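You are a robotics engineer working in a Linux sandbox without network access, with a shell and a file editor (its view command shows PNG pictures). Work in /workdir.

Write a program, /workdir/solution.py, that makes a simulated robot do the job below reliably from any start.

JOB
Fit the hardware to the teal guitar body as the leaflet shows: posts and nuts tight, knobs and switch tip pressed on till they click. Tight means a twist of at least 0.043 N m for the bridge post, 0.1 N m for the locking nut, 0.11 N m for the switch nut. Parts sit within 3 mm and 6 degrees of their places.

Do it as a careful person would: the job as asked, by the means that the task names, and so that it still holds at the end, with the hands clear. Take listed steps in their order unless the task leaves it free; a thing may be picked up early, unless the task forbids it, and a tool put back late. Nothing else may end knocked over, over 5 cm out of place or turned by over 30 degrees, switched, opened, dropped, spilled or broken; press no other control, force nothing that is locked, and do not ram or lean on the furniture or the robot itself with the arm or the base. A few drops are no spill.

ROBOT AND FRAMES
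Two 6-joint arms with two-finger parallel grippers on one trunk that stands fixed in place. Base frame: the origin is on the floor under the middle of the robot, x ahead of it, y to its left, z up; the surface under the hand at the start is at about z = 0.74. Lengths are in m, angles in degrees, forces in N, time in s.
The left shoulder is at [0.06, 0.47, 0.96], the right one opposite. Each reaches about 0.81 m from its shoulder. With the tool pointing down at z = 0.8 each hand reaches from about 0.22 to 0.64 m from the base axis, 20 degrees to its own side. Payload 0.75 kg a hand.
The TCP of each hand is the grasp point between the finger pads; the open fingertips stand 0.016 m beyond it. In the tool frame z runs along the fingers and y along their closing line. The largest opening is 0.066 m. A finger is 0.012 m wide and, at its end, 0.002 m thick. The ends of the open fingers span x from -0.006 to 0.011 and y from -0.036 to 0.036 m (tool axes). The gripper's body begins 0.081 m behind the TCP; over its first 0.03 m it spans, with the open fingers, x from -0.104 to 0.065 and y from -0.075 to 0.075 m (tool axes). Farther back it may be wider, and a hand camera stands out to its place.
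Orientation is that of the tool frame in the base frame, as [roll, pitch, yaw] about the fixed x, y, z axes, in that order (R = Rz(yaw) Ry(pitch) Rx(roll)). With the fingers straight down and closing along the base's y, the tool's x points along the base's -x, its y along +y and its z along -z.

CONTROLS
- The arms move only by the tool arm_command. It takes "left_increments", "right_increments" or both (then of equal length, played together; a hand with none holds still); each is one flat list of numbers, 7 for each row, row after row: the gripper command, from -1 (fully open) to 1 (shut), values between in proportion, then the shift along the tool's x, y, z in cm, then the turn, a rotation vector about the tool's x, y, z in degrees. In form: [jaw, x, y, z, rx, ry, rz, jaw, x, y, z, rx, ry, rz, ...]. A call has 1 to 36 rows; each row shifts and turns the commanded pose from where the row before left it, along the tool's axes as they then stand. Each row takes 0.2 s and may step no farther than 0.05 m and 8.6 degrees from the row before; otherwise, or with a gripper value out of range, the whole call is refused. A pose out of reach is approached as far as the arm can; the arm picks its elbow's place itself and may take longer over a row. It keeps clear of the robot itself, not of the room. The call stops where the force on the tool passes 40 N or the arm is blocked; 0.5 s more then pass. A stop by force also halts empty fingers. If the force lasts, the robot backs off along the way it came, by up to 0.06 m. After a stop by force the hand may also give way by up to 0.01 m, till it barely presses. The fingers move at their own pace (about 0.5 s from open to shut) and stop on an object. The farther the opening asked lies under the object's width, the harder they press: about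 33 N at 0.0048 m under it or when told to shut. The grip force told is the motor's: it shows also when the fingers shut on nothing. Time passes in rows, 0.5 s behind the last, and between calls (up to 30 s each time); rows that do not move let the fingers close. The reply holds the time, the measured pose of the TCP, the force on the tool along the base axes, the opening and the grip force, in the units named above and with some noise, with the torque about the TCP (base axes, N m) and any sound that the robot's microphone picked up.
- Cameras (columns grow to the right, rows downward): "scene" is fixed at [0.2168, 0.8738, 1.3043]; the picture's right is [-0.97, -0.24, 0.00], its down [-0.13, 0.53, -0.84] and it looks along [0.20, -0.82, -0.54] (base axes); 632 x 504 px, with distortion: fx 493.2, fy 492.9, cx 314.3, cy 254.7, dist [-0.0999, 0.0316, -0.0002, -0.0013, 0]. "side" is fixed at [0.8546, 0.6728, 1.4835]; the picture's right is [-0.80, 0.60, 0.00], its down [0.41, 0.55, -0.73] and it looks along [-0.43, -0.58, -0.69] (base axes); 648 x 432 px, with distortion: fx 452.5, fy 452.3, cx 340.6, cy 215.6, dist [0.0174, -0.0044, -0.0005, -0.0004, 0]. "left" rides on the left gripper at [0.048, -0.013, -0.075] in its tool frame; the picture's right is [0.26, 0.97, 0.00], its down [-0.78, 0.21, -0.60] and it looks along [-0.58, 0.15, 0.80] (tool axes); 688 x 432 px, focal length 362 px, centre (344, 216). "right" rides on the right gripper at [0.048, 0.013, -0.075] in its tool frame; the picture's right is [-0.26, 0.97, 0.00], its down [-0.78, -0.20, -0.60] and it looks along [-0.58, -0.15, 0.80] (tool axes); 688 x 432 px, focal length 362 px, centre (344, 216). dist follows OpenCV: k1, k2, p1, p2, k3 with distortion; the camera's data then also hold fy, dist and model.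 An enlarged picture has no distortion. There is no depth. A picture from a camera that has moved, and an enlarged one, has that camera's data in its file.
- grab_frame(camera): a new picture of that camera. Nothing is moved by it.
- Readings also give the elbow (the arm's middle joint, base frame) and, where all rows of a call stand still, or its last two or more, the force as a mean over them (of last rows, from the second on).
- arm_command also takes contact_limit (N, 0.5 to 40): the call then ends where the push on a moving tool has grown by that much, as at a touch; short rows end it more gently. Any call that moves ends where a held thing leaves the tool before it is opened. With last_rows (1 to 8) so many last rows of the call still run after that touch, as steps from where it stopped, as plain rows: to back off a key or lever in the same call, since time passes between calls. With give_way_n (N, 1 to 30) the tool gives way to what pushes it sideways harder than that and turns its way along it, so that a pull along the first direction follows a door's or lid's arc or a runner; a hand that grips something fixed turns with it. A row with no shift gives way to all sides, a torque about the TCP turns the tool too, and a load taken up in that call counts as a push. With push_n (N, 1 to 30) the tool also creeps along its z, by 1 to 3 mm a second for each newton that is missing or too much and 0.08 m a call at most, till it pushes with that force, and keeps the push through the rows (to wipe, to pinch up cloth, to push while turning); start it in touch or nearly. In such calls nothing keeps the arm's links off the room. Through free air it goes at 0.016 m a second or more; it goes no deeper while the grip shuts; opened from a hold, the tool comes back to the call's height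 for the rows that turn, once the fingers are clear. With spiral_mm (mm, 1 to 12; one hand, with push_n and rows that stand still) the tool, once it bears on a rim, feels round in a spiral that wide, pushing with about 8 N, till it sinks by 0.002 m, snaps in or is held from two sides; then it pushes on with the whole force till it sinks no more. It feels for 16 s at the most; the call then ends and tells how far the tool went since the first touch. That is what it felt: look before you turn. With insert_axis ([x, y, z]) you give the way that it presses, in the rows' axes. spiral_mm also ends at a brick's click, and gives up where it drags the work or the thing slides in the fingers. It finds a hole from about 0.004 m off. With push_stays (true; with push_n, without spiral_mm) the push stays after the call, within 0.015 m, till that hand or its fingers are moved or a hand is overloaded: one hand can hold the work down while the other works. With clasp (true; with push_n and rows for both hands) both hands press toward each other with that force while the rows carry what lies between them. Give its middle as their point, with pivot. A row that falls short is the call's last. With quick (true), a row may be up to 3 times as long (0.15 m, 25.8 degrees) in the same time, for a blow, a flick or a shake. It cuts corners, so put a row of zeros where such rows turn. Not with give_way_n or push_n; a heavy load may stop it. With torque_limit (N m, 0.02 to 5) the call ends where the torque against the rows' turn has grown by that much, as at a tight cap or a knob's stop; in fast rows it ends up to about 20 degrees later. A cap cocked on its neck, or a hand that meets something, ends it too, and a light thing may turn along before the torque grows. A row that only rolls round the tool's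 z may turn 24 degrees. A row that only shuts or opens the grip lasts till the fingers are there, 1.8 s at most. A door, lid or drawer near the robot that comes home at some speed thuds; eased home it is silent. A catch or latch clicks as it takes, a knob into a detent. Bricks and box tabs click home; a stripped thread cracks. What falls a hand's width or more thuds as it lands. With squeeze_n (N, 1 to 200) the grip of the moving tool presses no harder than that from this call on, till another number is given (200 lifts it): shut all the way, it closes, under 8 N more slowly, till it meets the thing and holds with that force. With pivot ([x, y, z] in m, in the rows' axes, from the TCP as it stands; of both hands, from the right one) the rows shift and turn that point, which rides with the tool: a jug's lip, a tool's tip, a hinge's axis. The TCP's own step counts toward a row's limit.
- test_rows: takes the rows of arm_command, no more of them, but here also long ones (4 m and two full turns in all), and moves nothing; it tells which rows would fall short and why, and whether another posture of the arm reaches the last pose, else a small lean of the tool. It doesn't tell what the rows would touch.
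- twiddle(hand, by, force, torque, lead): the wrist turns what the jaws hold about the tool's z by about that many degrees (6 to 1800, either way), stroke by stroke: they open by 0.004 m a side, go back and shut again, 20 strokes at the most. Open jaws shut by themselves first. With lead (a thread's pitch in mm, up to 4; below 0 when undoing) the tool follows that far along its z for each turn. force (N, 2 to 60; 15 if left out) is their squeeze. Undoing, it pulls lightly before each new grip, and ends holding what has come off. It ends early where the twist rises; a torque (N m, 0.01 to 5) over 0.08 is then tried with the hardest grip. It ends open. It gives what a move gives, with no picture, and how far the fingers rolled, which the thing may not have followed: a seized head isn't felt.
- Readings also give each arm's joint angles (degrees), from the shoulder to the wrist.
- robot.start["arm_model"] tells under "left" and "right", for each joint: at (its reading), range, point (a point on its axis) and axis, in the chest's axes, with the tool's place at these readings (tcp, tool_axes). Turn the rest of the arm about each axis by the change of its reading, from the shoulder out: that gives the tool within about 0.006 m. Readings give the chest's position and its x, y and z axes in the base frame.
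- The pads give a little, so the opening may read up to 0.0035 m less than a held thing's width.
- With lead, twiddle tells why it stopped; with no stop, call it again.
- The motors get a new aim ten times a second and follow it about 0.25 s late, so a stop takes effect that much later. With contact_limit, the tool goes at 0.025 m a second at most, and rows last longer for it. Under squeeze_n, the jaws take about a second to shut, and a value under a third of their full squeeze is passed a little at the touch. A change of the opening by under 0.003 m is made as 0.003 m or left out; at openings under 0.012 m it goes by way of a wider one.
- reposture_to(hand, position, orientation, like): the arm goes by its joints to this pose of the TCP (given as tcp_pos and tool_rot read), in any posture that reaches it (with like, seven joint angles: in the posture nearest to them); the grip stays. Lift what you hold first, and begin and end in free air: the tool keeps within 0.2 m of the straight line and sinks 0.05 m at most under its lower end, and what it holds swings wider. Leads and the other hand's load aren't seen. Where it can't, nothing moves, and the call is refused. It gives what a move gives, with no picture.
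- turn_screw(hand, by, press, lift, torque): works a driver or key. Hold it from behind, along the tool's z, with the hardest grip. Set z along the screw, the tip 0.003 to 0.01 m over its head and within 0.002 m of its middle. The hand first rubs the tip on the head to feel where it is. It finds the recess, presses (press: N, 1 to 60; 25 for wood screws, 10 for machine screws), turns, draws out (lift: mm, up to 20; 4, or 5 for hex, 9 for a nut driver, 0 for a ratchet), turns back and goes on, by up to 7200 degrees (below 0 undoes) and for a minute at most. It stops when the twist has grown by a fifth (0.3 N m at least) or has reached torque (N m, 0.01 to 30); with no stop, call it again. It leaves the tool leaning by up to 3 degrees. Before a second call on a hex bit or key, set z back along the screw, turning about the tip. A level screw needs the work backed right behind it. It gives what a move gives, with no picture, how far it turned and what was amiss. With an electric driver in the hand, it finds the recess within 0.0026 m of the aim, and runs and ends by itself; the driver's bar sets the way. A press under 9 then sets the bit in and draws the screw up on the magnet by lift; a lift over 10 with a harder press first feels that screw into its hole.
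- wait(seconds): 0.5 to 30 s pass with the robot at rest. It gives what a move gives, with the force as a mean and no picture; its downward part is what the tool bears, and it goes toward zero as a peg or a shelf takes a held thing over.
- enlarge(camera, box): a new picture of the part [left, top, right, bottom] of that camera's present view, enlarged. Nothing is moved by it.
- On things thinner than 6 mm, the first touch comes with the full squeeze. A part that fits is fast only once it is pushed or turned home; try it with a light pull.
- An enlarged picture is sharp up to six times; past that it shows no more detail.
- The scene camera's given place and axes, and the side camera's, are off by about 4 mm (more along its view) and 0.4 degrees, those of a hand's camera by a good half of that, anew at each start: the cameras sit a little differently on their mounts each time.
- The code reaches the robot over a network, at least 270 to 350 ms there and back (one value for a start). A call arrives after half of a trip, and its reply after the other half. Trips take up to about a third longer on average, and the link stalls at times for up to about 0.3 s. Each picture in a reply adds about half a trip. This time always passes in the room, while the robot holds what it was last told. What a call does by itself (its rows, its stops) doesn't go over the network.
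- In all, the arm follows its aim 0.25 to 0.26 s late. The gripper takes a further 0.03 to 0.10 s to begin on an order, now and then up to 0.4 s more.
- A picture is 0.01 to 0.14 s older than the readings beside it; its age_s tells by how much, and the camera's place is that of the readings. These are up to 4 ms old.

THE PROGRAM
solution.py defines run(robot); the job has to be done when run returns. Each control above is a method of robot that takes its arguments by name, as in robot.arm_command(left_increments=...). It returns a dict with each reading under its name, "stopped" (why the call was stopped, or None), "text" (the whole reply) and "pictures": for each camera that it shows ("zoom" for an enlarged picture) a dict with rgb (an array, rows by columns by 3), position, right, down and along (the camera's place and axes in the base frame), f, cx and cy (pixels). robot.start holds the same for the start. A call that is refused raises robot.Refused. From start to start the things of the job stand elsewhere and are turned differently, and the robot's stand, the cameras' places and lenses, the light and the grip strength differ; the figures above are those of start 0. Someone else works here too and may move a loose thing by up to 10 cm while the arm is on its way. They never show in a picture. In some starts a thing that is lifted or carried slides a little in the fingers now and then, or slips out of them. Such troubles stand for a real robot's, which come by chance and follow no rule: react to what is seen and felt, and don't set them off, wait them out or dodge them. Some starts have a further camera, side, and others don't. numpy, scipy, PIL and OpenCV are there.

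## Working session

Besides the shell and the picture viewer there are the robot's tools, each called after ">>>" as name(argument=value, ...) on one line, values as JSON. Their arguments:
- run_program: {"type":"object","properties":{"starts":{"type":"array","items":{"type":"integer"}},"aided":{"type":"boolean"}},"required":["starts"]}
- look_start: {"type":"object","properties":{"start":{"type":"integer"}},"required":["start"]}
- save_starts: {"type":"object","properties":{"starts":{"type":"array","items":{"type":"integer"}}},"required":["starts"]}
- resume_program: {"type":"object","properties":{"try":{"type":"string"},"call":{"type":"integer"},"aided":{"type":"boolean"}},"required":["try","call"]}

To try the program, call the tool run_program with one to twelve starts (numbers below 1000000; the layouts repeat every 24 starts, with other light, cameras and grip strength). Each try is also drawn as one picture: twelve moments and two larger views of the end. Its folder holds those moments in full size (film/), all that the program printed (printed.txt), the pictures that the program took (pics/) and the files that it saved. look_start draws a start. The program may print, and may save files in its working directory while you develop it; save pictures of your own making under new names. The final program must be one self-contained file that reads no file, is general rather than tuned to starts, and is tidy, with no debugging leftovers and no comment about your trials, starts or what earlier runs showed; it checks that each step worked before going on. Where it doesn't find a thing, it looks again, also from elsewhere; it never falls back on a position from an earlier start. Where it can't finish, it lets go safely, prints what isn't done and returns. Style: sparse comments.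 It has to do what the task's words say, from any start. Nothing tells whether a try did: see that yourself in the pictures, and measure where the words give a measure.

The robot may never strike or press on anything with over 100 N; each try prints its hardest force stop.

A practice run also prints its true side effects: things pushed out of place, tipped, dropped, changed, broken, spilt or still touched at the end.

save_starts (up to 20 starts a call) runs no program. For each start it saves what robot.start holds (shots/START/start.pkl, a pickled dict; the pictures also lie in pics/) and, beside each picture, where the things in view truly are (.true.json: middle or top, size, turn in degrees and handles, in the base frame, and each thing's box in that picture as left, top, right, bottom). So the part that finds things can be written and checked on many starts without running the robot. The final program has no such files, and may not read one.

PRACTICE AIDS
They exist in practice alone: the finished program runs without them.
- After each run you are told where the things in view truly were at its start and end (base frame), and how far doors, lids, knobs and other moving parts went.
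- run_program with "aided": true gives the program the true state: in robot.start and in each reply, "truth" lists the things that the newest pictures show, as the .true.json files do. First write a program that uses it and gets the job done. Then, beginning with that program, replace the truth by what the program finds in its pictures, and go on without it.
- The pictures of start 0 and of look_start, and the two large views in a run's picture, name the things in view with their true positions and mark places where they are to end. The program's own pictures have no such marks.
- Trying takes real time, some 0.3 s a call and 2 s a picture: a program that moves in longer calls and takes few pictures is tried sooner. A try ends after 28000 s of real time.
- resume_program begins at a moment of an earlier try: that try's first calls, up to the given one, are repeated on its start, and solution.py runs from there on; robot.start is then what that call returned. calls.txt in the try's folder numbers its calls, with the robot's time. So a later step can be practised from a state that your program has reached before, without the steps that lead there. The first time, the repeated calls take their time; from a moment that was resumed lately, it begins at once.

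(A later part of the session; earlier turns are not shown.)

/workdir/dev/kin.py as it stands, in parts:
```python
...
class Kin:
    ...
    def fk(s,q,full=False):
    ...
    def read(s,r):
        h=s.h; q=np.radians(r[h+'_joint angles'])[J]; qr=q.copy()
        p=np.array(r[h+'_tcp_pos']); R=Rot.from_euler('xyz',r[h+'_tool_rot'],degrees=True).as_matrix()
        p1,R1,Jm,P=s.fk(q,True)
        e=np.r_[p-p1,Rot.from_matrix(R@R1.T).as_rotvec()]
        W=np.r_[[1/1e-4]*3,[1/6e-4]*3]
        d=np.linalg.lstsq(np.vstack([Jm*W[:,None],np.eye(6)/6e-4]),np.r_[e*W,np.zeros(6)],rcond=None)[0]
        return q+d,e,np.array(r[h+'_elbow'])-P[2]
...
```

>>> run_program(starts=[18,2,4])

```text
start 18: the program ran to its end; ended at 168 s after 99 calls; force stops 0; side effects: none; picture: runs/007_start18/film.png
truly, at the start (base frame, m): covered pickup middle [0.429, -0.407, 0.753], turned -52.0 degrees; pickup ring middle [0.62, -0.554, 0.744], turned 64.0 degrees; brass spacer middle [0.348, 0.25, 0.754], turned 2.0 degrees; covered pickup middle [0.433, -0.512, 0.753], turned -34.0 degrees; pickup ring middle [0.545, -0.371, 0.744], turned -163.0 degrees; brass spacer middle [0.507, 0.354, 0.754], turned -22.0 degrees; bridge middle [0.336, -0.485, 0.746], turned -96.0 degrees; tailpiece middle [0.33, -0.564, 0.747], turned -176.0 degrees; switch washer middle [0.485, 0.214, 0.759], turned -90.0 degrees; finger guard middle [0.71, -0.403, 0.755], turned -84.0 degrees; bridge post middle [0.527, 0.276, 0.758], turned 3.0 degrees; locking nut middle [0.577, 0.249, 0.756], turned 66.0 degrees; bridge post middle [0.464, 0.391, 0.747], turned -140.0 degrees; locking nut middle [0.66, 0.187, 0.746], turned -62.0 degrees; control knob middle [0.341, 0.215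, 0.757], turned -157.0 degrees; control knob middle [0.428, 0.288, 0.757], turned -57.0 degrees
truly, at the end (base frame, m): covered pickup middle [0.429, -0.407, 0.753], turned -52.0 degrees; pickup ring middle [0.62, -0.554, 0.744], turned 64.0 degrees; brass spacer middle [0.348, 0.25, 0.754], turned 2.0 degrees; covered pickup middle [0.433, -0.512, 0.753], turned -34.0 degrees; pickup ring middle [0.545, -0.371, 0.744], turned -163.0 degrees; brass spacer middle [0.507, 0.354, 0.754], turned -22.0 degrees; bridge middle [0.336, -0.485, 0.746], turned -96.0 degrees; tailpiece middle [0.33, -0.564, 0.747], turned -176.0 degrees; switch washer middle [0.485, 0.214, 0.759], turned -90.0 degrees; finger guard middle [0.71, -0.403, 0.755], turned -84.0 degrees; bridge post middle [0.527, 0.276, 0.758], turned 3.0 degrees; locking nut middle [0.577, 0.249, 0.756], turned 66.0 degrees; bridge post middle [0.464, 0.391, 0.747], turned -140.0 degrees; locking nut middle [0.66, 0.187, 0.746], turned -62.0 degrees; control knob middle [0.341, 0.215, 0.757], turned -157.0 degrees; control knob middle [0.428, 0.288, 0.757], turned -57.0 degrees
 -0.2  0.2  0.5  0.4] None
right [ -2.   1. 124.  22.  65.   7.] [ 0.3  0.8 -0.4  1.   0.1 -1.1] None
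left [ 28.  -1. 122.  -7.  63. -51.] [ 0.   0.8 -0.2  1.1 -0.3 -0.3] None
left [ 28.  -1. 122.  -7.  63. -51.] [ 0.   0.8 -0.2  1.  -0.3 -0.3] None
right [ 50.  20.  90.   7.  67. -15.] [-0.4 -0.5  1.   0.3 -0.2 -0. ] None
left [ 28.  -7. 128.  -8.  51. -40.] [ 0.1  0.6 -0.4  1.2  0.1 -1.1] None
right [29. 29. 81. 25. 75. 22.] [-0.1 -0.4  0.3  0.1  0.3 -0.6] None
left [15. 19. 87. 16. 71.  0.] [ 0.  -0.   0.4  0.9  0.3 -0.9] None
right [ 54.  43.  41. -16. 104.  81.] [-0.2 -0.2  0.1  0.5  0.2 -0.5] None
left [ 22.  20.  91. -12.  64.  17.] [-0.6 -0.1 -0.6  1.3  0.3 -0.7] None
right [ 58.  23.  85. -19.  68.  42.] [-0.3  0.7 -0.1 -0.  -0.   0.5] None
left [ 11.  20.  89.  -3.  91. -38.] [ 0.   0.5  1.   0.8 -0.6 -0.5] None
right [55. 28. 84.  3. 74. 66.] [ 0.5 -0.6  0.1 -0.3 -0.1 -0.4] None
left [ 21.  38.  64. -18.  98. -30.] [-0.3 -0.2  0.6  0.9 -0.2 -0.2] None
right [ 30.   5. 120.  17.  52.  12.] [ 0.6  0.6 -0.1  0.4 -0.4  0.2] None
left [ -2.  25.  94.  16.  75. -25.] [ 0.1  1.7 -0.6  0.8  0.4 -0.9] None
right [ 28.  25.  91.   9.  89. -32.] [ 0.3 -0.7  1.1  0.7 -0.3  0.2] None
left [ 5. 26. 73. 11. 90. 40.] [-0.5  0.4  0.5  1.1 -0.  -0.7] None
right [ 40.  37.  66. -27.  71.  -6.] [-0.2 -0.4  0.9  0.7 -0.4 -0.1] None
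left [ 41.  -4. 129. -16.  54. -30.] [-0.8  0.5 -0.5  0.8 -0.  -0.7] None
right [ 52.  46.  40.  -9. 105.  10.] [-0.2  0.2 -0.8 -0.2  0.7 -0.6] None
left [ 25.  -1. 118.   3.  70.   5.] [ 0.2 -0.3  0.5  0.8 -0.2 -0.8] None
right [37. 32. 74.  5. 87. 61.] [ 0.2  1.1 -0.4  0.1  0.  -0.6] None
left [  7.  48.  51.  18. 103.  37.] [ 0.1  0.1  0.6  0.7 -0.4 -0.6] None
right [ 37.   7. 113.   8.  57.  44.] [-0.4  0.4 -0.2  0.3 -0.  -0.1] None
left [ 23.   4. 128.  37.  45.  15.] [-0.5  1.  -0.5  0.8  0.4 -0.5] None
right [32. 33. 73.  0. 96. 47.] [ 0.3 -0.2  0.5  0.6 -0.2 -0.4] None
left [ 12.  27.  72.   7.  86. -17.] [ 0.2  0.1  0.8  0.9 -0.3  0.2] None
right [50. 40. 53. 24. 81. 52.] [-0.  -0.8  1.3 -0.5 -0.  -0.2] None
left [28. 13. 97.  6. 76. 61.] [-0.4  0.9 -0.3  0.6 -0.1 -0.6] None
right [ 55.   2. 109.  -5.  50.  61.] [-0.3  0.4 -0.5  0.4  0.6 -0.3] None
left [18. 39. 64. 10. 85. 49.] [ 0.3  0.2 -0.   0.6  0.3  0.3] None
right [50. 31. 71. -8. 64. 17.] [ 0.3 -0.3  0.5  0.4  0.3  0.2] None
left [ 18.  17. 102. -16.  76. -27.] [ 0.3  1.  -0.6  1.3  0.2 -0.2] None
right [ 36.  43.  44. -16. 111. -29.] [ 0.3 -0.7  1.2  0.9 -0.8  0.9] None

start 2: the program ran to its end; ended at 163 s after 99 calls; force stops 0; side effects: none; picture: runs/007_start2/film.png
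truly, at the start (base frame, m): covered pickup middle [0.376, -0.269, 0.753], turned 95.0 degrees; pickup ring middle [0.492, -0.255, 0.744], turned -19.0 degrees; brass spacer middle [0.703, 0.215, 0.744], turned -37.0 degrees; covered pickup middle [0.391, -0.339, 0.753], turned -101.0 degrees; pickup ring middle [0.424, -0.466, 0.744], turned 131.0 degrees; brass spacer middle [0.637, 0.275, 0.747], turned -152.0 degrees; bridge middle [0.385, -0.39, 0.746], turned -90.0 degrees; tailpiece middle [0.537, -0.382, 0.747], turned 148.0 degrees; switch washer middle [0.485, 0.314, 0.759], turned -90.0 degrees; finger guard middle [0.625, -0.276, 0.755], turned -101.0 degrees; bridge post middle [0.618, 0.433, 0.758], turned -118.0 degrees; locking nut middle [0.47, 0.354, 0.756], turned 73.0 degrees; bridge post middle [0.684, 0.367, 0.748], turned 18.0 degrees; locking nut middle [0.31, 0.178, 0.746], turned 112.0 degrees; control knob middle [0.503, 0.404, 0.757], turned 129.0 degrees; control knob middle [0.345, 0.435, 0.757], turned -108.0 degrees
truly, at the end (base frame, m): covered pickup middle [0.376, -0.269, 0.753], turned 95.0 degrees; pickup ring middle [0.492, -0.255, 0.744], turned -19.0 degrees; brass spacer middle [0.703, 0.215, 0.744], turned -37.0 degrees; covered pickup middle [0.391, -0.339, 0.753], turned -101.0 degrees; pickup ring middle [0.424, -0.466, 0.744], turned 131.0 degrees; brass spacer middle [0.637, 0.275, 0.747], turned -152.0 degrees; bridge middle [0.385, -0.39, 0.746], turned -90.0 degrees; tailpiece middle [0.537, -0.382, 0.747], turned 148.0 degrees; switch washer middle [0.485, 0.314, 0.759], turned -90.0 degrees; finger guard middle [0.625, -0.276, 0.755], turned -101.0 degrees; bridge post middle [0.618, 0.433, 0.758],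 turned -118.0 degrees; locking nut middle [0.47, 0.354, 0.756], turned 73.0 degrees; bridge post middle [0.684, 0.367, 0.748], turned 18.0 degrees; locking nut middle [0.31, 0.178, 0.746], turned 112.0 degrees; control knob middle [0.503, 0.404, 0.757], turned 129.0 degrees; control knob middle [0.345, 0.435, 0.757], turned -108.0 degrees
3  0.1 -0.1  0.2  0.3  0.3] None
right [ -2.   1. 124.  22.  65.   7.] [-0.1  0.8  0.   1.1  0.1 -1.4] None
left [ 28.  -1. 122.  -7.  63. -51.] [ 0.3  0.7 -0.5  0.7  0.1  0.1] None
left [ 28.  -1. 122.  -7.  63. -51.] [ 0.3  0.7 -0.4  0.7  0.1 -0. ] None
right [ 50.  20.  90.   7.  67. -15.] [-0.2 -0.6  0.7  0.2 -0.1  0.3] None
left [ 28.  -7. 128.  -8.  51. -40.] [ 0.4  0.6 -0.4  0.8 -0.  -0.3] None
right [29. 29. 81. 25. 75. 22.] [ 0.1 -0.6  0.9  0.3 -0.1 -0.6] None
left [15. 19. 87. 16. 71.  0.] [ 0.1 -0.1  0.6  0.7  0.2 -0.8] None
right [ 54.  43.  41. -16. 104.  81.] [-0.2 -0.7  0.9  0.4 -0.4 -0.3] None
left [ 21.  20.  91. -12.  64.  17.] [-0.4  0.  -0.7  1.2  0.3 -1. ] None
right [ 58.  23.  85. -19.  68.  42.] [-0.3  0.8 -0.3  0.2  0.2  0.1] None
left [ 11.  20.  89.  -3.  91. -38.] [ 0.3  0.5  0.5  0.9 -0.2 -0.1] None
right [55. 28. 84.  3. 74. 66.] [ 0.4 -0.5  0.1 -0.  -0.  -0.3] None
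left [ 21.  38.  64. -18.  98. -30.] [-0.3 -0.1  0.3  1.  -0.1 -0.5] None
right [ 31.   5. 120.  17.  52.  12.] [ 0.3  0.4 -0.1  0.4 -0.1  0.3] None
left [ -3.  26.  94.  16.  75. -25.] [ 0.3  1.4 -0.3  0.8  0.1 -0.6] None
right [ 28.  25.  91.   9.  89. -32.] [ 0.2 -0.5  0.8  0.7 -0.4  0.1] None
left [ 5. 26. 73. 11. 90. 40.] [-0.5  0.3  0.6  1.  -0.2 -0.6] None
right [ 40.  37.  66. -27.  71.  -6.] [-0.3 -0.7  0.9  0.9 -0.1 -0.6] None
left [ 41.  -4. 129. -16.  54. -30.] [-0.2  0.7 -0.5  0.6 -0.1  0.2] None
right [ 52.  46.  40.  -9. 105.  10.] [-0.3 -0.2  0.1  0.   0.1 -0.5] None
left [ 25.  -1. 118.   3.  70.   5.] [ 0.3  0.   0.3  0.5  0.  -0.6] None
right [37. 32. 74.  5. 87. 61.] [ 0.3  1.1 -0.4  0.4  0.2 -0.5] None
left [  7.  48.  51.  18. 103.  37.] [ 0.3  0.3  0.3  0.5  0.  -0.2] None
right [ 38.   7. 113.   8.  57.  44.] [-0.3  0.4 -0.3  0.6  0.3  0.1] None
left [ 23.   4. 128.  37.  45.  15.] [-0.   0.9 -0.6  0.5  0.3  0. ] None
right [32. 33. 73.  0. 96. 47.] [ 0.2 -0.6  0.9  0.5 -0.5 -0.3] None
left [ 12.  27.  72.   7.  86. -17.] [0.2 0.2 0.3 0.9 0.1 0. ] None
right [50. 40. 53. 24. 81. 52.] [-0.2 -0.4  0.6 -0.3  0.2 -0.3] None
left [28. 13. 97.  6. 76. 61.] [-0.3  1.1 -0.6  0.5  0.  -0.5] None
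right [ 55.   2. 109.  -5.  50.  61.] [-0.3  0.4 -0.3  0.3  0.4 -0.3] None
left [18. 39. 64. 10. 85. 49.] [ 0.3 -0.   0.5  0.6  0.2  0.2] None
right [50. 31. 71. -8. 64. 17.] [ 0.3 -0.8  1.3  0.5 -0.5  0.2] None
left [ 18.  17. 102. -16.  76. -27.] [ 0.3  1.  -0.2  0.8 -0.3  0.1] None
right [ 36.  43.  44. -16. 111. -29.] [ 0.2 -0.3  0.4  0.8  0.2  0.4] None

start 4: the program ran to its end; ended at 162 s after 99 calls; force stops 0; side effects: none; picture: runs/007_start4/film.png
truly, at the start (base frame, m): covered pickup middle [0.298, -0.294, 0.753], turned -83.0 degrees; pickup ring middle [0.328, -0.524, 0.744], turned -75.0 degrees; brass spacer middle [0.253, 0.182, 0.744], turned 52.0 degrees; covered pickup middle [0.417, -0.303, 0.753], turned -85.0 degrees; pickup ring middle [0.322, -0.392, 0.744], turned 153.0 degrees; brass spacer middle [0.264, 0.365, 0.744], turned -129.0 degrees; bridge middle [0.517, -0.491, 0.746], turned 122.0 degrees; tailpiece middle [0.421, -0.532, 0.747], turned -164.0 degrees; switch washer middle [0.435, 0.264, 0.759], turned -90.0 degrees; finger guard middle [0.55, -0.348, 0.755], turned -99.0 degrees; bridge post middle [0.356, 0.214, 0.748], turned 178.0 degrees; locking nut middle [0.499, 0.22, 0.746], turned 21.0 degrees; bridge post middle [0.566, 0.214, 0.748], turned 179.0 degrees; locking nut middle [0.512, 0.379, 0.756], turned 26.0 degrees; control knob middle [0.689, 0.341, 0.747], turned -45.0 degrees; control knob middle [0.339, 0.299, 0.757], turned 77.0 degrees
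truly, at the end (base frame, m): covered pickup middle [0.298, -0.294, 0.753], turned -83.0 degrees; pickup ring middle [0.328, -0.524, 0.744], turned -75.0 degrees; brass spacer middle [0.253, 0.182, 0.744], turned 52.0 degrees; covered pickup middle [0.417, -0.303, 0.753], turned -85.0 degrees; pickup ring middle [0.322, -0.392, 0.744], turned 153.0 degrees; brass spacer middle [0.264, 0.365, 0.744], turned -129.0 degrees; bridge middle [0.517, -0.491, 0.746], turned 122.0 degrees; tailpiece middle [0.421, -0.532, 0.747], turned -164.0 degrees; switch washer middle [0.435, 0.264, 0.759], turned -90.0 degrees; finger guard middle [0.55, -0.348, 0.755], turned -99.0 degrees; bridge post middle [0.356, 0.214, 0.748], turned 178.0 degrees; locking nut middle [0.499, 0.22, 0.746], turned 21.0 degrees; bridge post middle [0.566, 0.214, 0.748], turned 179.0 degrees; locking nut middle [0.512, 0.379, 0.756], turned 26.0 degrees; control knob middle [0.689, 0.341, 0.747], turned -45.0 degrees; control knob middle [0.339, 0.299, 0.757], turned 77.0 degrees
  0.  -0.3  0.3  0.4] None
right [ -2.   1. 124.  22.  65.   7.] [-0.4  1.1 -0.2  0.9  0.  -1.6] None
left [ 28.  -1. 122.  -7.  63. -51.] [ 0.4  0.5 -0.5  0.4  0.   0.5] None
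left [ 28.  -1. 122.  -7.  63. -51.] [ 0.4  0.4 -0.4  0.4 -0.   0.4] None
right [ 50.  20.  90.   7.  67. -15.] [ 0.2 -0.9  1.3  0.2 -0.1  0.4] None
left [ 28.  -7. 128.  -8.  51. -40.] [ 0.5  0.1 -0.1  0.2 -0.1  0. ] None
right [29. 29. 81. 25. 75. 22.] [ 0.1 -0.6  0.5  0.3  0.2 -0.4] None
left [15. 19. 87. 16. 71.  0.] [ 0.1 -0.7  0.8  0.5 -0.1 -0.8] None
right [ 54.  43.  41. -16. 104.  81.] [-0.2 -0.3  0.1  0.4  0.2 -0.7] None
left [ 22.  20.  91. -12.  64.  17.] [-0.3 -0.3 -0.4  0.7  0.1 -0.3] None
right [ 58.  23.  85. -19.  68.  42.] [-0.3  1.1 -0.5  0.1  0.2  0.3] None
left [ 11.  20.  89.  -3.  91. -38.] [ 0.1  0.2  0.6  0.7 -0.2 -0. ] None
right [55. 28. 84.  3. 74. 66.] [ 0.3 -0.   0.  -0.2  0.3 -0.2] None
left [ 21.  38.  64. -18.  98. -30.] [-0.4 -0.3  0.3  0.7 -0.2 -0.5] None
right [ 31.   5. 120.  17.  52.  12.] [ 0.1  0.5 -0.2  0.6  0.  -0.1] None
left [ -2.  25.  94.  16.  75. -25.] [ 0.4  1.1 -0.7  0.5  0.5 -0.5] None
right [ 28.  25.  91.   9.  89. -32.] [ 0.  -0.4  0.5  0.4 -0.2 -0.3] None
left [ 5. 26. 73. 11. 90. 40.] [-0.5  0.3  0.4  0.7  0.2 -0.7] None
right [ 40.  37.  66. -27.  71.  -6.] [-0.2 -0.4  0.5  0.8  0.1 -0.5] None
left [ 41.  -4. 129. -16.  54. -30.] [-0.4 -0.1 -0.2 -0.1  0.2  0.5] None
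right [ 52.  46.  40.  -9. 105.  10.] [-0.2  1.1 -2.6  0.1  1.5 -0.7] None
left [ 25.  -1. 118.   3.  70.   5.] [ 0.3 -0.6  0.8  0.3 -0.5 -0.5] None
right [37. 32. 74.  5. 87. 61.] [ 0.2  1.1 -0.4  0.3  0.2 -0.4] None
left [  7.  48.  51.  18. 103.  37.] [ 0.3 -0.4  0.7  0.4 -0.2 -0.4] None
right [ 38.   7. 113.   8.  57.  44.] [-0.1  0.4 -0.1  0.3 -0.1  0.1] None
left [ 23.   4. 128.  37.  45.  15.] [ 0.   0.6 -0.6  0.1  0.   0.4] None
right [32. 33. 73.  0. 96. 47.] [ 0.1 -0.4  0.8  0.7 -0.4 -0.6] None
left [ 12.  27.  72.   7.  86. -17.] [ 0.1 -0.5  0.6  0.7 -0.  -0.1] None
right [50. 40. 53. 24. 81. 52.] [-0.2 -0.1 -0.2 -0.2  0.5  0.1] None
left [28. 13. 97.  6. 76. 61.] [-0.3  0.8 -0.3  0.2 -0.3 -0.3] None
right [ 55.   2. 109.  -5.  50.  61.] [-0.1  0.6 -0.5  0.3  0.3 -0.1] None
left [18. 39. 64. 10. 85. 49.] [ 0.4 -0.1  0.1  0.1  0.3  0.4] None
right [50. 31. 71. -8. 64. 17.] [ 0.1 -0.2 -0.1  0.4  0.8  0.1] None
left [ 18.  17. 102. -16.  76. -27.] [ 0.4  1.1 -0.8  0.6  0.2  0.4] None
right [ 36.  43.  44. -16. 111. -29.] [ 0.  -0.5  0.8  0.8 -0.2  0.3] None
```

```bash
cd /workdir; ls -d runs/*; 
```

```text
runs/003_start18
runs/004_start18
runs/005_start20
runs/006_start18
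runs/007_start18
runs/007_start2
runs/007_start4
```

```bash
cd /workdir; cat > dev/ba.py <<'EOF'
import sys,glob,json,cv2,pickle,numpy as np
sys.path.insert(0,'dev')
from kin import *
import scipy.sparse as sp, scipy.sparse.linalg as sl
def load(run):
    L=pickle.load(open(run+'/log.pkl','rb'))
    files=[f for f in sorted(glob.glob(run+'/pics/*.png')) if not f.split('/')[-1].startswith('000')]
    V=[];last=L[0][2];k=0
    for name,kw,r,*_ in L[1:]:
        if 'clock' in r: last=r
        if name in('grab_frame','enlarge'):
            c=list(r['pictures'].values())[0]; f=files[k]; k+=1
            if kw['camera'] in('left','right'):
                V.append(dict(file=f,h=kw['camera'],cam=c,r=last,zoom=name=='enlarge'))
    return L,V
def camR(c):
    U,_,W=np.linalg.svd(np.array([c['right'],c['down'],c['along']]).T); return U@W
def feats(V):
    sift=cv2.SIFT_create(1500,contrastThreshold=0.012)
    for h in('left','right'):
        med=np.percentile([cv2.imread(v['file'],0) for v in V if v['h']==h],85,axis=0)
        m=cv2.erode((med>70).astype(np.uint8),np.ones((13,13)))
        for v in V:
            if v['h']!=h: continue
            g=cv2.imread(v['file'],0); k,d=sift.detectAndCompute(g,m)
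            v['uv']=np.array([p.pt for p in k])-0.25+0.5; v['d']=np.sqrt(d/d.sum(1,keepdims=True))
            c=v['cam']; v['R']=camR(c); v['p']=np.array(c['position'],float)
            v['xn']=(v['uv']-[c['cx'],c['cy']])/c['f']
            ray=np.c_[v['xn'],np.ones(len(k))]@v['R'].T
            v['g']=(v['p']+ray*((0.765-v['p'][2])/ray[:,2])[:,None])[:,:2]
def tracks(V):
    par={}
    def find(a):
        while par.setdefault(a,a)!=a: a=par[a]
        return a
    for i,a in enumerate(V):
        for j,b in enumerate(V[:i]):
            S=a['d']@b['d'].T
            G=np.linalg.norm(a['g'][:,None]-b['g'][None],axis=2)<0.07
            S=np.where(G,S,0); m=S.argmax(1); s=np.sort(S,1)[:,-2:]
            d=np.sqrt(np.maximum(2-2*s,0))
            ok=(d[:,1]<0.72*d[:,0])&(S.argmax(0)[m]==np.arange(len(m)))&(s[:,1]>0.85)
            if ok.sum()<15: continue
            E,inl=cv2.findEssentialMat(a['xn'][ok],b['xn'][m[ok]],np.eye(3),cv2.RANSAC,0.999,0.7/362)
            if inl is None or inl.sum()<12: continue
            for k in np.where(ok)[0][inl.ravel()>0]: par[find((i,k))]=find((j,m[k]))
    T={}
    for a in par: T.setdefault(find(a),[]).append(a)
    return [t for t in T.values() if len(t)>=3 and len({a[0] for a in t})==len(t)]
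def tri(V,t):
    A=np.zeros((3,3));b=np.zeros(3)
    for i,k in t:
        d=V[i]['R']@np.r_[V[i]['xn'][k],1]; d/=np.linalg.norm(d); M=np.eye(3)-np.outer(d,d); A+=M;b+=M@V[i]['p']
    A[2,2]+=.3; b[2]+=.3*.76
    return np.linalg.solve(A,b)
def skew(v):
    K=np.zeros(v.shape+(3,)); K[...,0,1]=-v[...,2];K[...,0,2]=v[...,1];K[...,1,0]=v[...,2];K[...,1,2]=-v[...,0];K[...,2,0]=-v[...,1];K[...,2,1]=v[...,0]; return K
def ba(V,T):
    X=np.array([tri(V,t) for t in T]); ci=np.array([i for t in T for i,k in t]); pi=np.array([n for n,t in enumerate(T) for _ in t])
    ob=np.array([V[i]['xn'][k] for t in T for i,k in t])
    R=np.array([v['R'] for v in V]);P=np.array([v['p'] for v in V]);R0=R.copy();P0=P.copy();n=len(V)
    for it in range(40):
        d=X[pi]-P[ci]; c=np.einsum('nji,nj->ni',R[ci],d); e=(c[:,:2]/c[:,2:]-ob)*362
        en=np.linalg.norm(e,axis=1); s=max(0.4,30*0.7**it); w=1/np.sqrt(1+(en/s)**2)**1.5*(c[:,2]>.03)/0.3
        A=np.zeros((len(c),2,3));A[:,0,0]=A[:,1,1]=1/c[:,2];A[:,:,2]=-c[:,:2]/c[:,2:]**2;A=A@R[ci].transpose(0,2,1)*362*w[:,None,None]
        Jc=np.concatenate([-A,A@skew(d)],2)
        rows=np.arange(2*len(c)).reshape(-1,2,1)
        JC=sp.csr_matrix((Jc.ravel(),(np.broadcast_to(rows,Jc.shape).ravel(),np.broadcast_to(ci[:,None,None]*6+np.arange(6),Jc.shape).ravel())),shape=(2*len(c),6*n))
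        JP=sp.csr_matrix((A.ravel(),(np.broadcast_to(rows,A.shape).ravel(),np.broadcast_to(pi[:,None,None]*3+np.arange(3),A.shape).ravel())),shape=(2*len(c),3*len(X)))
        r=(e*w[:,None]).ravel()
        Hp=np.zeros((len(X),3,3)); np.add.at(Hp,pi,A.transpose(0,2,1)@A); Hi=sp.bsr_matrix((np.linalg.inv(Hp+np.eye(3)*1e3),np.arange(len(X)),np.arange(len(X)+1)))
        W=JC.T@JP; pw=np.tile(np.r_[[1/.02**2]*3,[1/.1**2]*3],n)
        pe=np.c_[P-P0,Rot.from_matrix(R@R0.transpose(0,2,1)).as_rotvec()].ravel()
        S=(JC.T@JC-W@Hi@W.T).toarray(); H=S+np.diag(pw); gp=JP.T@r
        dc=-np.linalg.solve(H,JC.T@r-W@(Hi@gp)+pw*pe); X-=(Hi@(gp+W.T@dc)).reshape(-1,3)
        dc=dc.reshape(-1,6); P+=dc[:,:3]; R=Rot.from_rotvec(dc[:,3:]).as_matrix()@R
    print('tracks',len(T),'med',np.median(en),'inl',(en<1).mean())
    for i,v in enumerate(V):
        v['Rb']=R[i];v['pb']=P[i];v['n']=((ci==i)&(en<1)).sum(); v['H']=S[6*i:6*i+6,6*i:6*i+6]
        for k in('d','g','uv','xn'): v.pop(k)
    good=np.bincount(pi,en<1)>=4
    return X[good],S
if __name__=='__main__':
    for run in sys.argv[1:]:
        L,V=load(run); feats(V); T=tracks(V); X,S=ba(V,T); print([int(v['n']) for v in V])
        pickle.dump((L[0][2],V,X,S),open(run+'/ba.pkl','wb'))
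        print('real',sum(l[3] for l in L[1:]))
EOF
(OMP_NUM_THREADS=1 OPENBLAS_NUM_THREADS=1 python3 dev/ba.py runs/007_start18 runs/007_start2 &  OMP_NUM_THREADS=1 OPENBLAS_NUM_THREADS=1 python3 dev/ba.py runs/007_start4; wait)
```

```text
tracks 1548 med 0.22879130065572048 inl 0.7896036387264458
[122, 62, 170, 95, 50, 83, 157, 62, 71, 94, 142, 159, 96, 60, 109, 50, 164, 99, 47, 137, 113, 99, 54, 132, 6, 123, 143, 141, 97, 108, 173, 71, 72, 51, 135, 105, 45, 127, 20, 192, 45, 49, 30, 151, 2, 54, 10, 210, 71, 216, 104, 106, 18, 139, 85, 99, 52, 77, 17, 178, 6, 172, 6, 143]
real 211.51108574867249
tracks 1864 med 0.22752322567282346 inl 0.7797785482608209
[202, 66, 201, 106, 148, 92, 213, 53, 136, 99, 179, 132, 71, 65, 128, 44, 180, 111, 95, 132, 201, 108, 106, 124, 53, 100, 193, 80, 192, 95, 163, 92, 99, 47, 142, 52, 195, 109, 82, 185, 48, 51, 40, 101, 33, 29, 23, 145, 100, 179, 101, 114, 16, 103, 106, 119, 172, 103, 40, 136, 27, 153, 31, 131]
real 213.87749099731445
tracks 994 med 0.23603578817471896 inl 0.7239020083866696
[103, 7, 98, 44, 49, 47, 122, 15, 80, 31, 121, 86, 43, 14, 66, 25, 126, 34, 53, 54, 101, 52, 52, 41, 11, 23, 120, 30, 122, 63, 85, 52, 37, 19, 52, 30, 63, 54, 12, 97, 33, 21, 22, 46, 10, 24, 9, 99, 32, 69, 32, 38, 15, 54, 32, 46, 75, 26, 21, 82, 13, 85, 13, 49]
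real 226.24192833900452
```

```bash
cd /workdir; cat > dev/fiterr.py <<'EOF'
import sys; sys.path.insert(0,'dev')
from ba import *
from scipy.optimize import least_squares
np.set_printoptions(precision=2,suppress=True,linewidth=200,floatmode='fixed',sign=' ')
def grav(K,q):
    p,R,Jm,P=K.fk(q,True); A=Jm[3:].T
    ms=[(1,(P[1]+P[2])/2,1.0),(2,P[2],0.5),(3,(P[2]+P[4])/2,0.7),(4,P[4],0.4),(5,p-R[:,2]*0.12,0.9)]
    return np.array([sum(A[j]@np.cross(c-P[j],[0,0,-9.8*m]) for k,c,m in ms if k>=j) for j in range(6)])
for run in sys.argv[2:]:
    st,V,X,S=pickle.load(open(run+'/ba.pkl','rb'))
    K={h:Kin(st,h) for h in('left','right')}
    prev={h:K[h].q0 for h in K}
    for v in V:
        k=K[v['h']]; v['q']=k.read(v['r'])[0]; v['tau']=grav(k,v['q']); v['dir']=np.sign(v['q']-prev[v['h']]); prev[v['h']]=v['q']
        p,R=k.fk(v['q']); v['mp']=R.T@(v['cam']['position']-p); v['mR']=R.T@camR(v['cam'])
    M={h:(np.mean([v['mp'] for v in V if v['h']==h],0),Rot.from_matrix([v['mR'] for v in V if v['h']==h]).mean().as_matrix()) for h in K}
    V=[v for v in V if v['n']>=30]
    mode=sys.argv[1]
    sig=np.r_[[.03]*6,[.01 if 'c' in mode else 1e-7]*6,[.01 if 'b' in mode else 1e-7]*6,[.01 if 'd' in mode else 1e-7]*6,[.003]*3,[.005]*3,[.03 if 's' in mode else 1e-7]*6,[.003 if 'o' in mode else 1e-7]*3,[.01 if 'o' in mode else 1e-7]*3]; N=len(sig)
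    def res(x,show=False):
        g=x[:7]; G=Rot.from_rotvec(g[3:6]).as_matrix(); out=[]
        for v in V:
            a=(x[7:7+N] if v['h']=='left' else x[7+N:])*sig
            q=v['q']+a[:6]+a[6:12]*v['tau']+a[12:18]*np.tanh(v['tau']/.03)+a[18:24]*v['dir']+a[30:36]*(v['q']-np.radians([30,20,90,0,80,20]))
            p,R=K[v['h']].fk(q); mp,mR=M[v['h']]
            Rb=Rot.from_rotvec(a[39:42]).as_matrix(); o=K[v['h']].pt[0]; p=o+Rb@(p-o)+a[36:39]; R=Rb@R
            pc=p+R@(mp+a[24:27]); Rc=R@Rot.from_rotvec(a[27:30]).as_matrix()@mR
            pb=G@(v['pb']-[.45,0,.9])*(1+g[6])+[.45,0,.9]+g[:3]
            out.append(np.r_[(pb-pc)*1000,np.degrees(Rot.from_matrix(G@v['Rb']@Rc.T).as_rotvec())])
        out=np.array(out)
        if show: return out
        return np.r_[(out/[.7,.7,.7,.15,.15,.15]).ravel(),x[7:]]
    s=least_squares(res,np.zeros(7+2*N),loss='soft_l1',max_nfev=8); o=res(s.x,True)
    print(run,mode,'rms',o.std(0),'mad',np.median(abs(o),0)*1.48,'gauge',s.x[:3]*1000,np.degrees(s.x[3:6]),s.x[6].round(4))
    for a in(s.x[7:7+N]*sig,s.x[7+N:]*sig):
        print('  off',np.degrees(a[:6]),'cam',a[24:27]*1000,np.degrees(a[27:30]))
        print('     ',*[f'{n} {np.degrees(a[i:i+6])}' for n,i in (('c',6),('b',12),('d',18)) if n in mode], a[30:36]*100 if 's' in mode else '', (a[36:39]*1000,np.degrees(a[39:])) if 'o' in mode else '')
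    pickle.dump((s.x[:7],),open(run+'/gauge.pkl','wb'))
print(M)
EOF
export OPENBLAS_NUM_THREADS=1; (python3 dev/fiterr.py n runs/007_start18 runs/007_start2 > a.txt &  python3 dev/fiterr.py cbd runs/007_start18 runs/007_start2 runs/007_start4| head -15; wait; cat a.txt)
```

```text
runs/007_start18 cbd rms [ 2.03  2.05  1.36  0.45  0.39  0.44] mad [ 2.22  2.44  1.06  0.52  0.34  1.11] gauge [-7.13 -1.41 -6.14] [-0.10  0.88 -0.19] -0.0078
  off [ 0.49  0.12  0.07 -0.15  0.16 -0.81] cam [ 0.26  0.07  0.02] [ 0.00  0.00  0.02]
      c [ 0.00  0.06  0.04 -0.00 -0.00 -0.00] b [ 0.00  0.01  0.01 -0.01  0.00 -0.00] d [ 0.01 -0.01 -0.01  0.00  0.00  0.01]  
  off [ 0.73  0.20  0.32 -0.81  0.27 -0.46] cam [ 0.31  0.04  0.05] [ 0.02  0.00 -0.01]
      c [ 0.00  0.01  0.15 -0.00  0.00  0.00] b [-0.00  0.02  0.04 -0.01  0.01  0.00] d [ 0.00 -0.03  0.03  0.01 -0.02  0.01]  
runs/007_start2 cbd rms [ 2.02  2.30  3.00  0.53  0.73  0.44] mad [ 2.04  2.44  3.27  0.40  0.65  0.38] gauge [ -5.90   2.76 -13.91] [ 0.03  1.58  0.23] 0.0048
  off [-0.16  0.25  0.33  0.09  0.89 -0.02] cam [-0.35 -0.12 -0.17] [-0.00  0.02  0.00]
      c [-0.00  0.08  0.15  0.00 -0.00  0.00] b [-0.00  0.03  0.04  0.01 -0.01  0.00] d [-0.01 -0.02  0.03 -0.01  0.01 -0.01]  
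  off [ 0.57  0.26  0.21 -0.87  0.09  0.01] cam [ 0.08  0.24  0.15] [ 0.02 -0.00 -0.00]
      c [ 0.00  0.12  0.09  0.00 -0.00  0.00] b [-0.00  0.03  0.02  0.02  0.00  0.00] d [-0.01 -0.02  0.02 -0.02  0.01  0.01]  
runs/007_start4 cbd rms [ 1.34  1.53  3.96  0.59  0.65  0.34] mad [ 1.27  1.65  2.49  0.76  0.51  0.29] gauge [ 1.29 -0.62 14.54] [ 0.18 -1.37  0.13] -0.0018
  off [ 0.16 -0.26 -0.14  0.72  0.05 -0.33] cam [-0.05 -0.15 -0.25] [ 0.02  0.00  0.01]
      c [-0.00 -0.12 -0.06  0.00  0.00  0.00] b [ 0.00 -0.03 -0.02  0.01 -0.01  0.00] d [-0.02  0.05 -0.02  0.01 -0.01  0.01]  
  off [ 0.13 -0.05 -0.02 -1.13 -0.33 -0.19] cam [-0.28 -0.25  0.19] [ 0.01 -0.01 -0.00]
      c [ 0.00 -0.12 -0.03  0.00 -0.00  0.00] b [ 0.00 -0.01 -0.00  0.02 -0.02  0.00] d [-0.02  0.00  0.01 -0.01  0.02 -0.00]  
runs/007_start18 n rms [ 1.95  2.03  1.19  0.35  0.39  0.42] mad [ 1.72  2.40  1.26  0.39  0.36  0.93] gauge [-5.86 -0.70 -2.15] [-0.09  0.44 -0.09] -0.0091
  off [ 0.45  0.28  0.16 -0.25  0.19 -0.81] cam [ 0.26  0.04  0.05] [-0.00  0.00  0.02]
       
  off [ 0.74  0.19  0.41 -0.83  0.37 -0.48] cam [ 0.33  0.01  0.03] [ 0.02  0.00 -0.01]
       
runs/007_start2 n rms [ 0.78  0.89  0.80  0.17  0.14  0.10] mad [ 0.54  0.96  0.67  0.14  0.10  0.09] gauge [-4.27  3.11 -1.34] [ 0.04  0.67  0.02] -0.0091
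  off [-0.14 -0.05 -0.01 -0.18  2.59 -0.12] cam [-4.75 -1.77  1.49] [-0.13  0.04  0.03]
       
  off [ 1.06  0.29 -0.28 -2.25  1.15  1.40] cam [-0.44  3.87  1.91] [ 0.17 -0.10  0.01]
       
{'left': (array([ 0.05, -0.01, -0.08]), array([[ 0.26, -0.78, -0.58],
       [ 0.97,  0.20,  0.15],
       [-0.00, -0.60,  0.80]])), 'right': (array([ 0.05,  0.01, -0.08]), array([[-0.26, -0.78, -0.58],
       [ 0.97, -0.21, -0.15],
       [-0.00, -0.60,  0.80]]))}
```

```bash
cd /workdir; python3 - <<'EOF'
s=open('dev/fiterr.py').read()
s=s.replace("s=least_squares(res,np.zeros(7+2*N),loss='soft_l1',max_nfev=8); o=res(s.x,True)","""x=np.zeros(7+2*N); act=np.r_[np.ones(7),sig,sig]>1e-6
    for it in range(3):
        r=res(x); Jm=np.array([(res(x+1e-5*e)-r)/1e-5 for e in np.eye(len(x))[act]]).T; d=np.zeros(act.sum())
        for k in range(10):
            rr=r+Jm@d; w=1/np.sqrt(1+(rr/1.5)**2) if k else np.ones(len(r)); w[-2*N:]=1
            d=-np.linalg.lstsq(Jm*w[:,None],r*w,rcond=None)[0]
        x[act]+=d
    s=type('S',(),dict(x=x)); o=res(x,True)""")
s=s.replace("print(M)","")
open('dev/fiterr.py','w').write(s)
EOF
export OPENBLAS_NUM_THREADS=1; (python3 dev/fiterr.py n runs/007_start18 runs/007_start2 runs/007_start4 > a.txt &  python3 dev/fiterr.py cbd runs/007_start18 runs/007_start2 runs/007_start4| head -15; wait; cat a.txt)
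```

```text
runs/007_start18 cbd rms [ 0.28  0.54  0.51  0.11  0.09  0.06] mad [ 0.34  0.32  0.30  0.11  0.07  0.05] gauge [-4.35 -3.26  0.62] [-0.56  0.08 -0.68] -0.0006
  off [ 0.22  0.37 -0.15  0.06 -0.00 -2.78] cam [ 1.95 -0.86  0.26] [-0.06 -0.16  0.08]
      c [ 0.00 -0.00 -0.01 -0.11 -0.03 -0.00] b [ 0.00  0.04 -0.02 -0.04  0.00 -0.00] d [ 0.01  0.02  0.03 -0.00  0.03 -0.00]  
  off [ 0.24  0.02  0.34 -1.52  0.76  0.14] cam [ 5.47  1.05 -2.71] [ 0.08  0.02  0.01]
      c [ 0.00  0.00 -0.07  0.03 -0.10  0.00] b [ 0.00  0.00  0.04  0.05  0.01  0.00] d [ 0.01 -0.00  0.01  0.01 -0.01  0.02]  
runs/007_start2 cbd rms [ 0.80  0.86  0.75  0.15  0.14  0.09] mad [ 0.62  0.77  0.71  0.14  0.09  0.09] gauge [-4.38  3.63 -1.49] [ 0.05  0.64  0.03] -0.0099
  off [-0.14 -0.15 -0.19 -0.20  2.64 -0.12] cam [-4.87 -1.52  2.13] [-0.13  0.02  0.02]
      c [ 0.00  0.01  0.05 -0.11  0.30  0.00] b [-0.00 -0.02 -0.02 -0.01 -0.00  0.01] d [-0.00  0.02 -0.01  0.00 -0.02 -0.02]  
  off [ 1.11  0.15  0.12 -2.19  1.32  1.42] cam [-0.50  3.99  2.98] [ 0.21 -0.17  0.01]
      c [-0.00  0.02 -0.13  0.02 -0.07  0.00] b [-0.00  0.02  0.01 -0.02 -0.01  0.05] d [ 0.02  0.03  0.07  0.02  0.03  0.02]  
runs/007_start4 cbd rms [ 0.69  0.41  0.64  0.08  0.17  0.05] mad [ 0.24  0.40  0.44  0.06  0.07  0.06] gauge [ 2.18 -4.31  0.48] [-0.71 -0.11 -0.05] 0.0
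  off [-0.70 -0.12  0.01  3.28 -1.29 -2.30] cam [-0.29 -0.83  0.33] [ 0.04  0.28  0.07]
      c [-0.00  0.01 -0.08  0.01  0.11 -0.00] b [-0.00 -0.01  0.00 -0.05 -0.03 -0.01] d [ 0.01  0.02  0.01 -0.00  0.00  0.00]  
  off [ 0.08 -0.13 -0.41 -1.81 -0.02  0.25] cam [-2.38 -1.69  0.71] [-0.11  0.25  0.01]
      c [ 0.00 -0.00  0.13 -0.07 -0.18  0.00] b [ 0.00 -0.01 -0.05  0.00  0.04  0.10] d [ 0.01  0.01  0.05  0.00  0.03 -0.00]  
runs/007_start18 n rms [ 0.31  0.53  0.52  0.12  0.09  0.06] mad [ 0.36  0.33  0.31  0.14  0.08  0.05] gauge [-4.46 -3.21  0.66] [-0.57  0.07 -0.67] -0.001
  off [ 0.23  0.35 -0.19  0.05  0.00 -2.76] cam [ 1.92 -0.90  0.45] [-0.06 -0.17  0.08]
       
  off [ 0.26  0.06  0.08 -1.54  0.74  0.15] cam [ 5.41  1.06 -2.84] [ 0.08  0.02  0.01]
       
runs/007_start2 n rms [ 0.81  0.89  0.79  0.17  0.14  0.10] mad [ 0.56  0.92  0.65  0.14  0.10  0.09] gauge [-4.30  3.11 -2.03] [ 0.01  0.66  0.00] -0.0101
  off [-0.12 -0.04 -0.05 -0.16  2.61 -0.14] cam [-4.95 -1.55  2.53] [-0.14  0.03  0.03]
       
  off [ 1.07  0.32 -0.31 -2.22  1.20  1.42] cam [-0.46  3.97  2.63] [ 0.20 -0.17  0.01]
       
runs/007_start4 n rms [ 0.76  0.42  0.71  0.07  0.16  0.06] mad [ 0.32  0.36  0.44  0.05  0.08  0.06] gauge [ 1.89 -4.20  0.11] [-0.70 -0.05 -0.06] -0.0002
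  off [-0.70 -0.01 -0.29  3.29 -1.33 -2.31] cam [-0.21 -0.88  0.16] [ 0.06  0.31  0.07]
       
  off [ 0.09 -0.13  0.14 -1.77 -0.03  0.25] cam [-2.36 -1.69  0.76] [-0.11  0.26  0.01]
       
```

```bash
cd /workdir; export OPENBLAS_NUM_THREADS=1; (python3 dev/fiterr.py o runs/007_start18 runs/007_start2 runs/007_start4 > a.txt &  python3 dev/fiterr.py so runs/007_start2 | head -15; wait; cat a.txt)
```

```text
runs/007_start2 so rms [ 0.71  0.79  0.66  0.14  0.15  0.09] mad [ 0.40  0.55  0.58  0.11  0.10  0.08] gauge [-4.46  3.38 -3.35] [ 0.08  0.83 -0.03] -0.0141
  off [-0.05  0.35  0.19 -0.28  2.19 -0.16] cam [-4.80 -1.48  1.54] [-0.19  0.11  0.03]
      [-0.77 -0.75 -0.91  0.09 -0.79 -0.24] (array([ 0.22, -1.24,  0.20]), array([-0.30, -0.02,  0.01]))
  off [ 0.97  0.57 -0.31 -2.20  1.10  1.46] cam [-0.65  4.01  2.94] [ 0.25 -0.16  0.01]
      [-0.35  0.05  0.07 -0.03  0.22  0.07] (array([-0.22,  1.24, -0.20]), array([ 0.20,  0.04,  0.11]))
runs/007_start18 o rms [ 0.26  0.45  0.41  0.06  0.08  0.06] mad [ 0.24  0.29  0.26  0.06  0.04  0.05] gauge [-4.49 -2.42  1.52] [-0.50  0.02 -0.59] -0.0023
  off [ 0.08  0.46 -0.01  0.14 -0.08 -2.84] cam [ 2.02 -0.60  0.06] [-0.03 -0.08  0.08]
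       (array([ 0.03, -1.01,  0.23]), array([-0.01, -0.37, -0.01]))
  off [ 0.26 -0.32 -0.00 -1.59  0.88  0.10] cam [ 5.38  0.86 -2.81] [ 0.06 -0.10  0.01]
       (array([-0.03,  1.01, -0.23]), array([-0.13,  0.36,  0.03]))
runs/007_start2 o rms [ 0.80  0.92  0.73  0.15  0.15  0.10] mad [ 0.55  0.80  0.61  0.13  0.09  0.09] gauge [-4.20  3.17 -3.28] [ 0.03  0.81 -0.02] -0.0101
  off [-0.13  0.25  0.02 -0.24  2.50 -0.16] cam [-4.86 -1.43  2.67] [-0.19  0.09  0.03]
       (array([ 0.22, -0.61,  0.19]), array([-0.26, -0.02,  0.01]))
  off [ 0.92  0.48 -0.30 -2.26  1.15  1.40] cam [-0.40  3.97  2.65] [ 0.24 -0.16  0.01]
       (array([-0.22,  0.61, -0.19]), array([ 0.16,  0.07,  0.10]))
runs/007_start4 o rms [ 0.73  0.38  0.68  0.07  0.16  0.05] mad [ 0.30  0.40  0.44  0.07  0.07  0.05] gauge [ 2.06 -4.63 -0.69] [-0.81 -0.02 -0.11] 0.0
  off [-0.58  0.25 -0.27  3.24 -1.51 -2.29] cam [-0.40 -0.93  1.23] [ 0.02  0.34  0.07]
       (array([ 0.12,  0.25,  0.70]), array([-0.25, -0.02,  0.06]))
  off [ 0.04 -0.23  0.12 -1.72  0.04  0.23] cam [-2.32 -1.66  0.30] [-0.12  0.26  0.01]
       (array([-0.12, -0.25, -0.70]), array([-0.18,  0.03,  0.00]))
```

```bash
cd /workdir; export OPENBLAS_NUM_THREADS=1; python3 dev/fiterr.py n runs/007_start18 >/dev/null; cat > dev/ortho.py <<'EOF'
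import sys; sys.path.insert(0,'dev')
from ba import *
run='runs/007_start18'
st,V,X,S=pickle.load(open(run+'/ba.pkl','rb')); g,=pickle.load(open(run+'/gauge.pkl','rb'))
G=Rot.from_rotvec(g[3:6]).as_matrix(); T=lambda p:(p-[.45,0,.9])@G.T*(1+g[6])+[.45,0,.9]+g[:3]
X=T(X)
for nm,m in dict(table=(abs(X[:,2]-.74)<.006),top=(abs(X[:,2]-.79)<.012)&(X[:,0]<.62)&(abs(X[:,1])<.2)).items():
    A=np.c_[X[m,:2]-[.45,0],np.ones(m.sum())]; w=np.ones(m.sum())
    for i in range(10):
        c=np.linalg.lstsq(A*w[:,None],X[m,2]*w,rcond=None)[0]; w=1/(1+((A@c-X[m,2])/.0005)**2)
    print(nm,m.sum(),c)
z=c[2]
xs=np.arange(.25,.70,.0005); ys=np.arange(-.33,.22,.0005)
P=np.stack([*np.meshgrid(xs[::-1],ys[::-1],indexing='ij'),np.full((len(xs),len(ys)),z)],-1)
ims=[]
for h in('left','right'):
    med=np.percentile([cv2.imread(v['file'],0) for v in V if v['h']==h],85,axis=0); m=cv2.erode((med>70).astype(np.uint8),np.ones((13,13)))
    for v in V:
        if v['h']!=h or v['n']<60: continue
        c=(P-T(v['pb']))@(G@v['Rb']); uv=(c[...,:2]/c[...,2:]*362+[343.5,215.5]).astype(np.float32)
        im=cv2.remap(cv2.imread(v['file']),uv,None,cv2.INTER_LINEAR); ok=(cv2.remap(m,uv,None,cv2.INTER_NEAREST)>0)&(c[...,2]>0)&(np.linalg.norm(c,axis=-1)<.33)
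        im[~ok]=0; ims.append(im)
ims=np.sort(np.array(ims),0); n=(ims[...,0]>0).sum(0)
o=np.take_along_axis(ims,np.minimum(len(ims)-1,len(ims)-(n+1)//2)[None,...,None].repeat(3,-1),0)[0].copy()
for x in np.arange(.3,.7,.05): cv2.putText(o,'%.2f'%x,(0,int((xs[-1]-x)/.0005)),0,.4,(255,255,255)); cv2.line(o,(0,int((xs[-1]-x)/.0005)),(30,int((xs[-1]-x)/.0005)),(255,255,255))
for y in np.arange(-.3,.22,.05): cv2.putText(o,'|%.2f'%y,(int((ys[-1]-y)/.0005),12),0,.4,(255,255,255))
cv2.imwrite('pics/t.png',o); print(xs[-1],ys[-1])
EOF
python3 dev/ortho.py
```

```text
table 230 [-0.00376695 -0.00161656  0.73887557]
top 55 [-0.01925617 -0.00371617  0.78848853]
0.6995000000000005 0.21950000000000053
```

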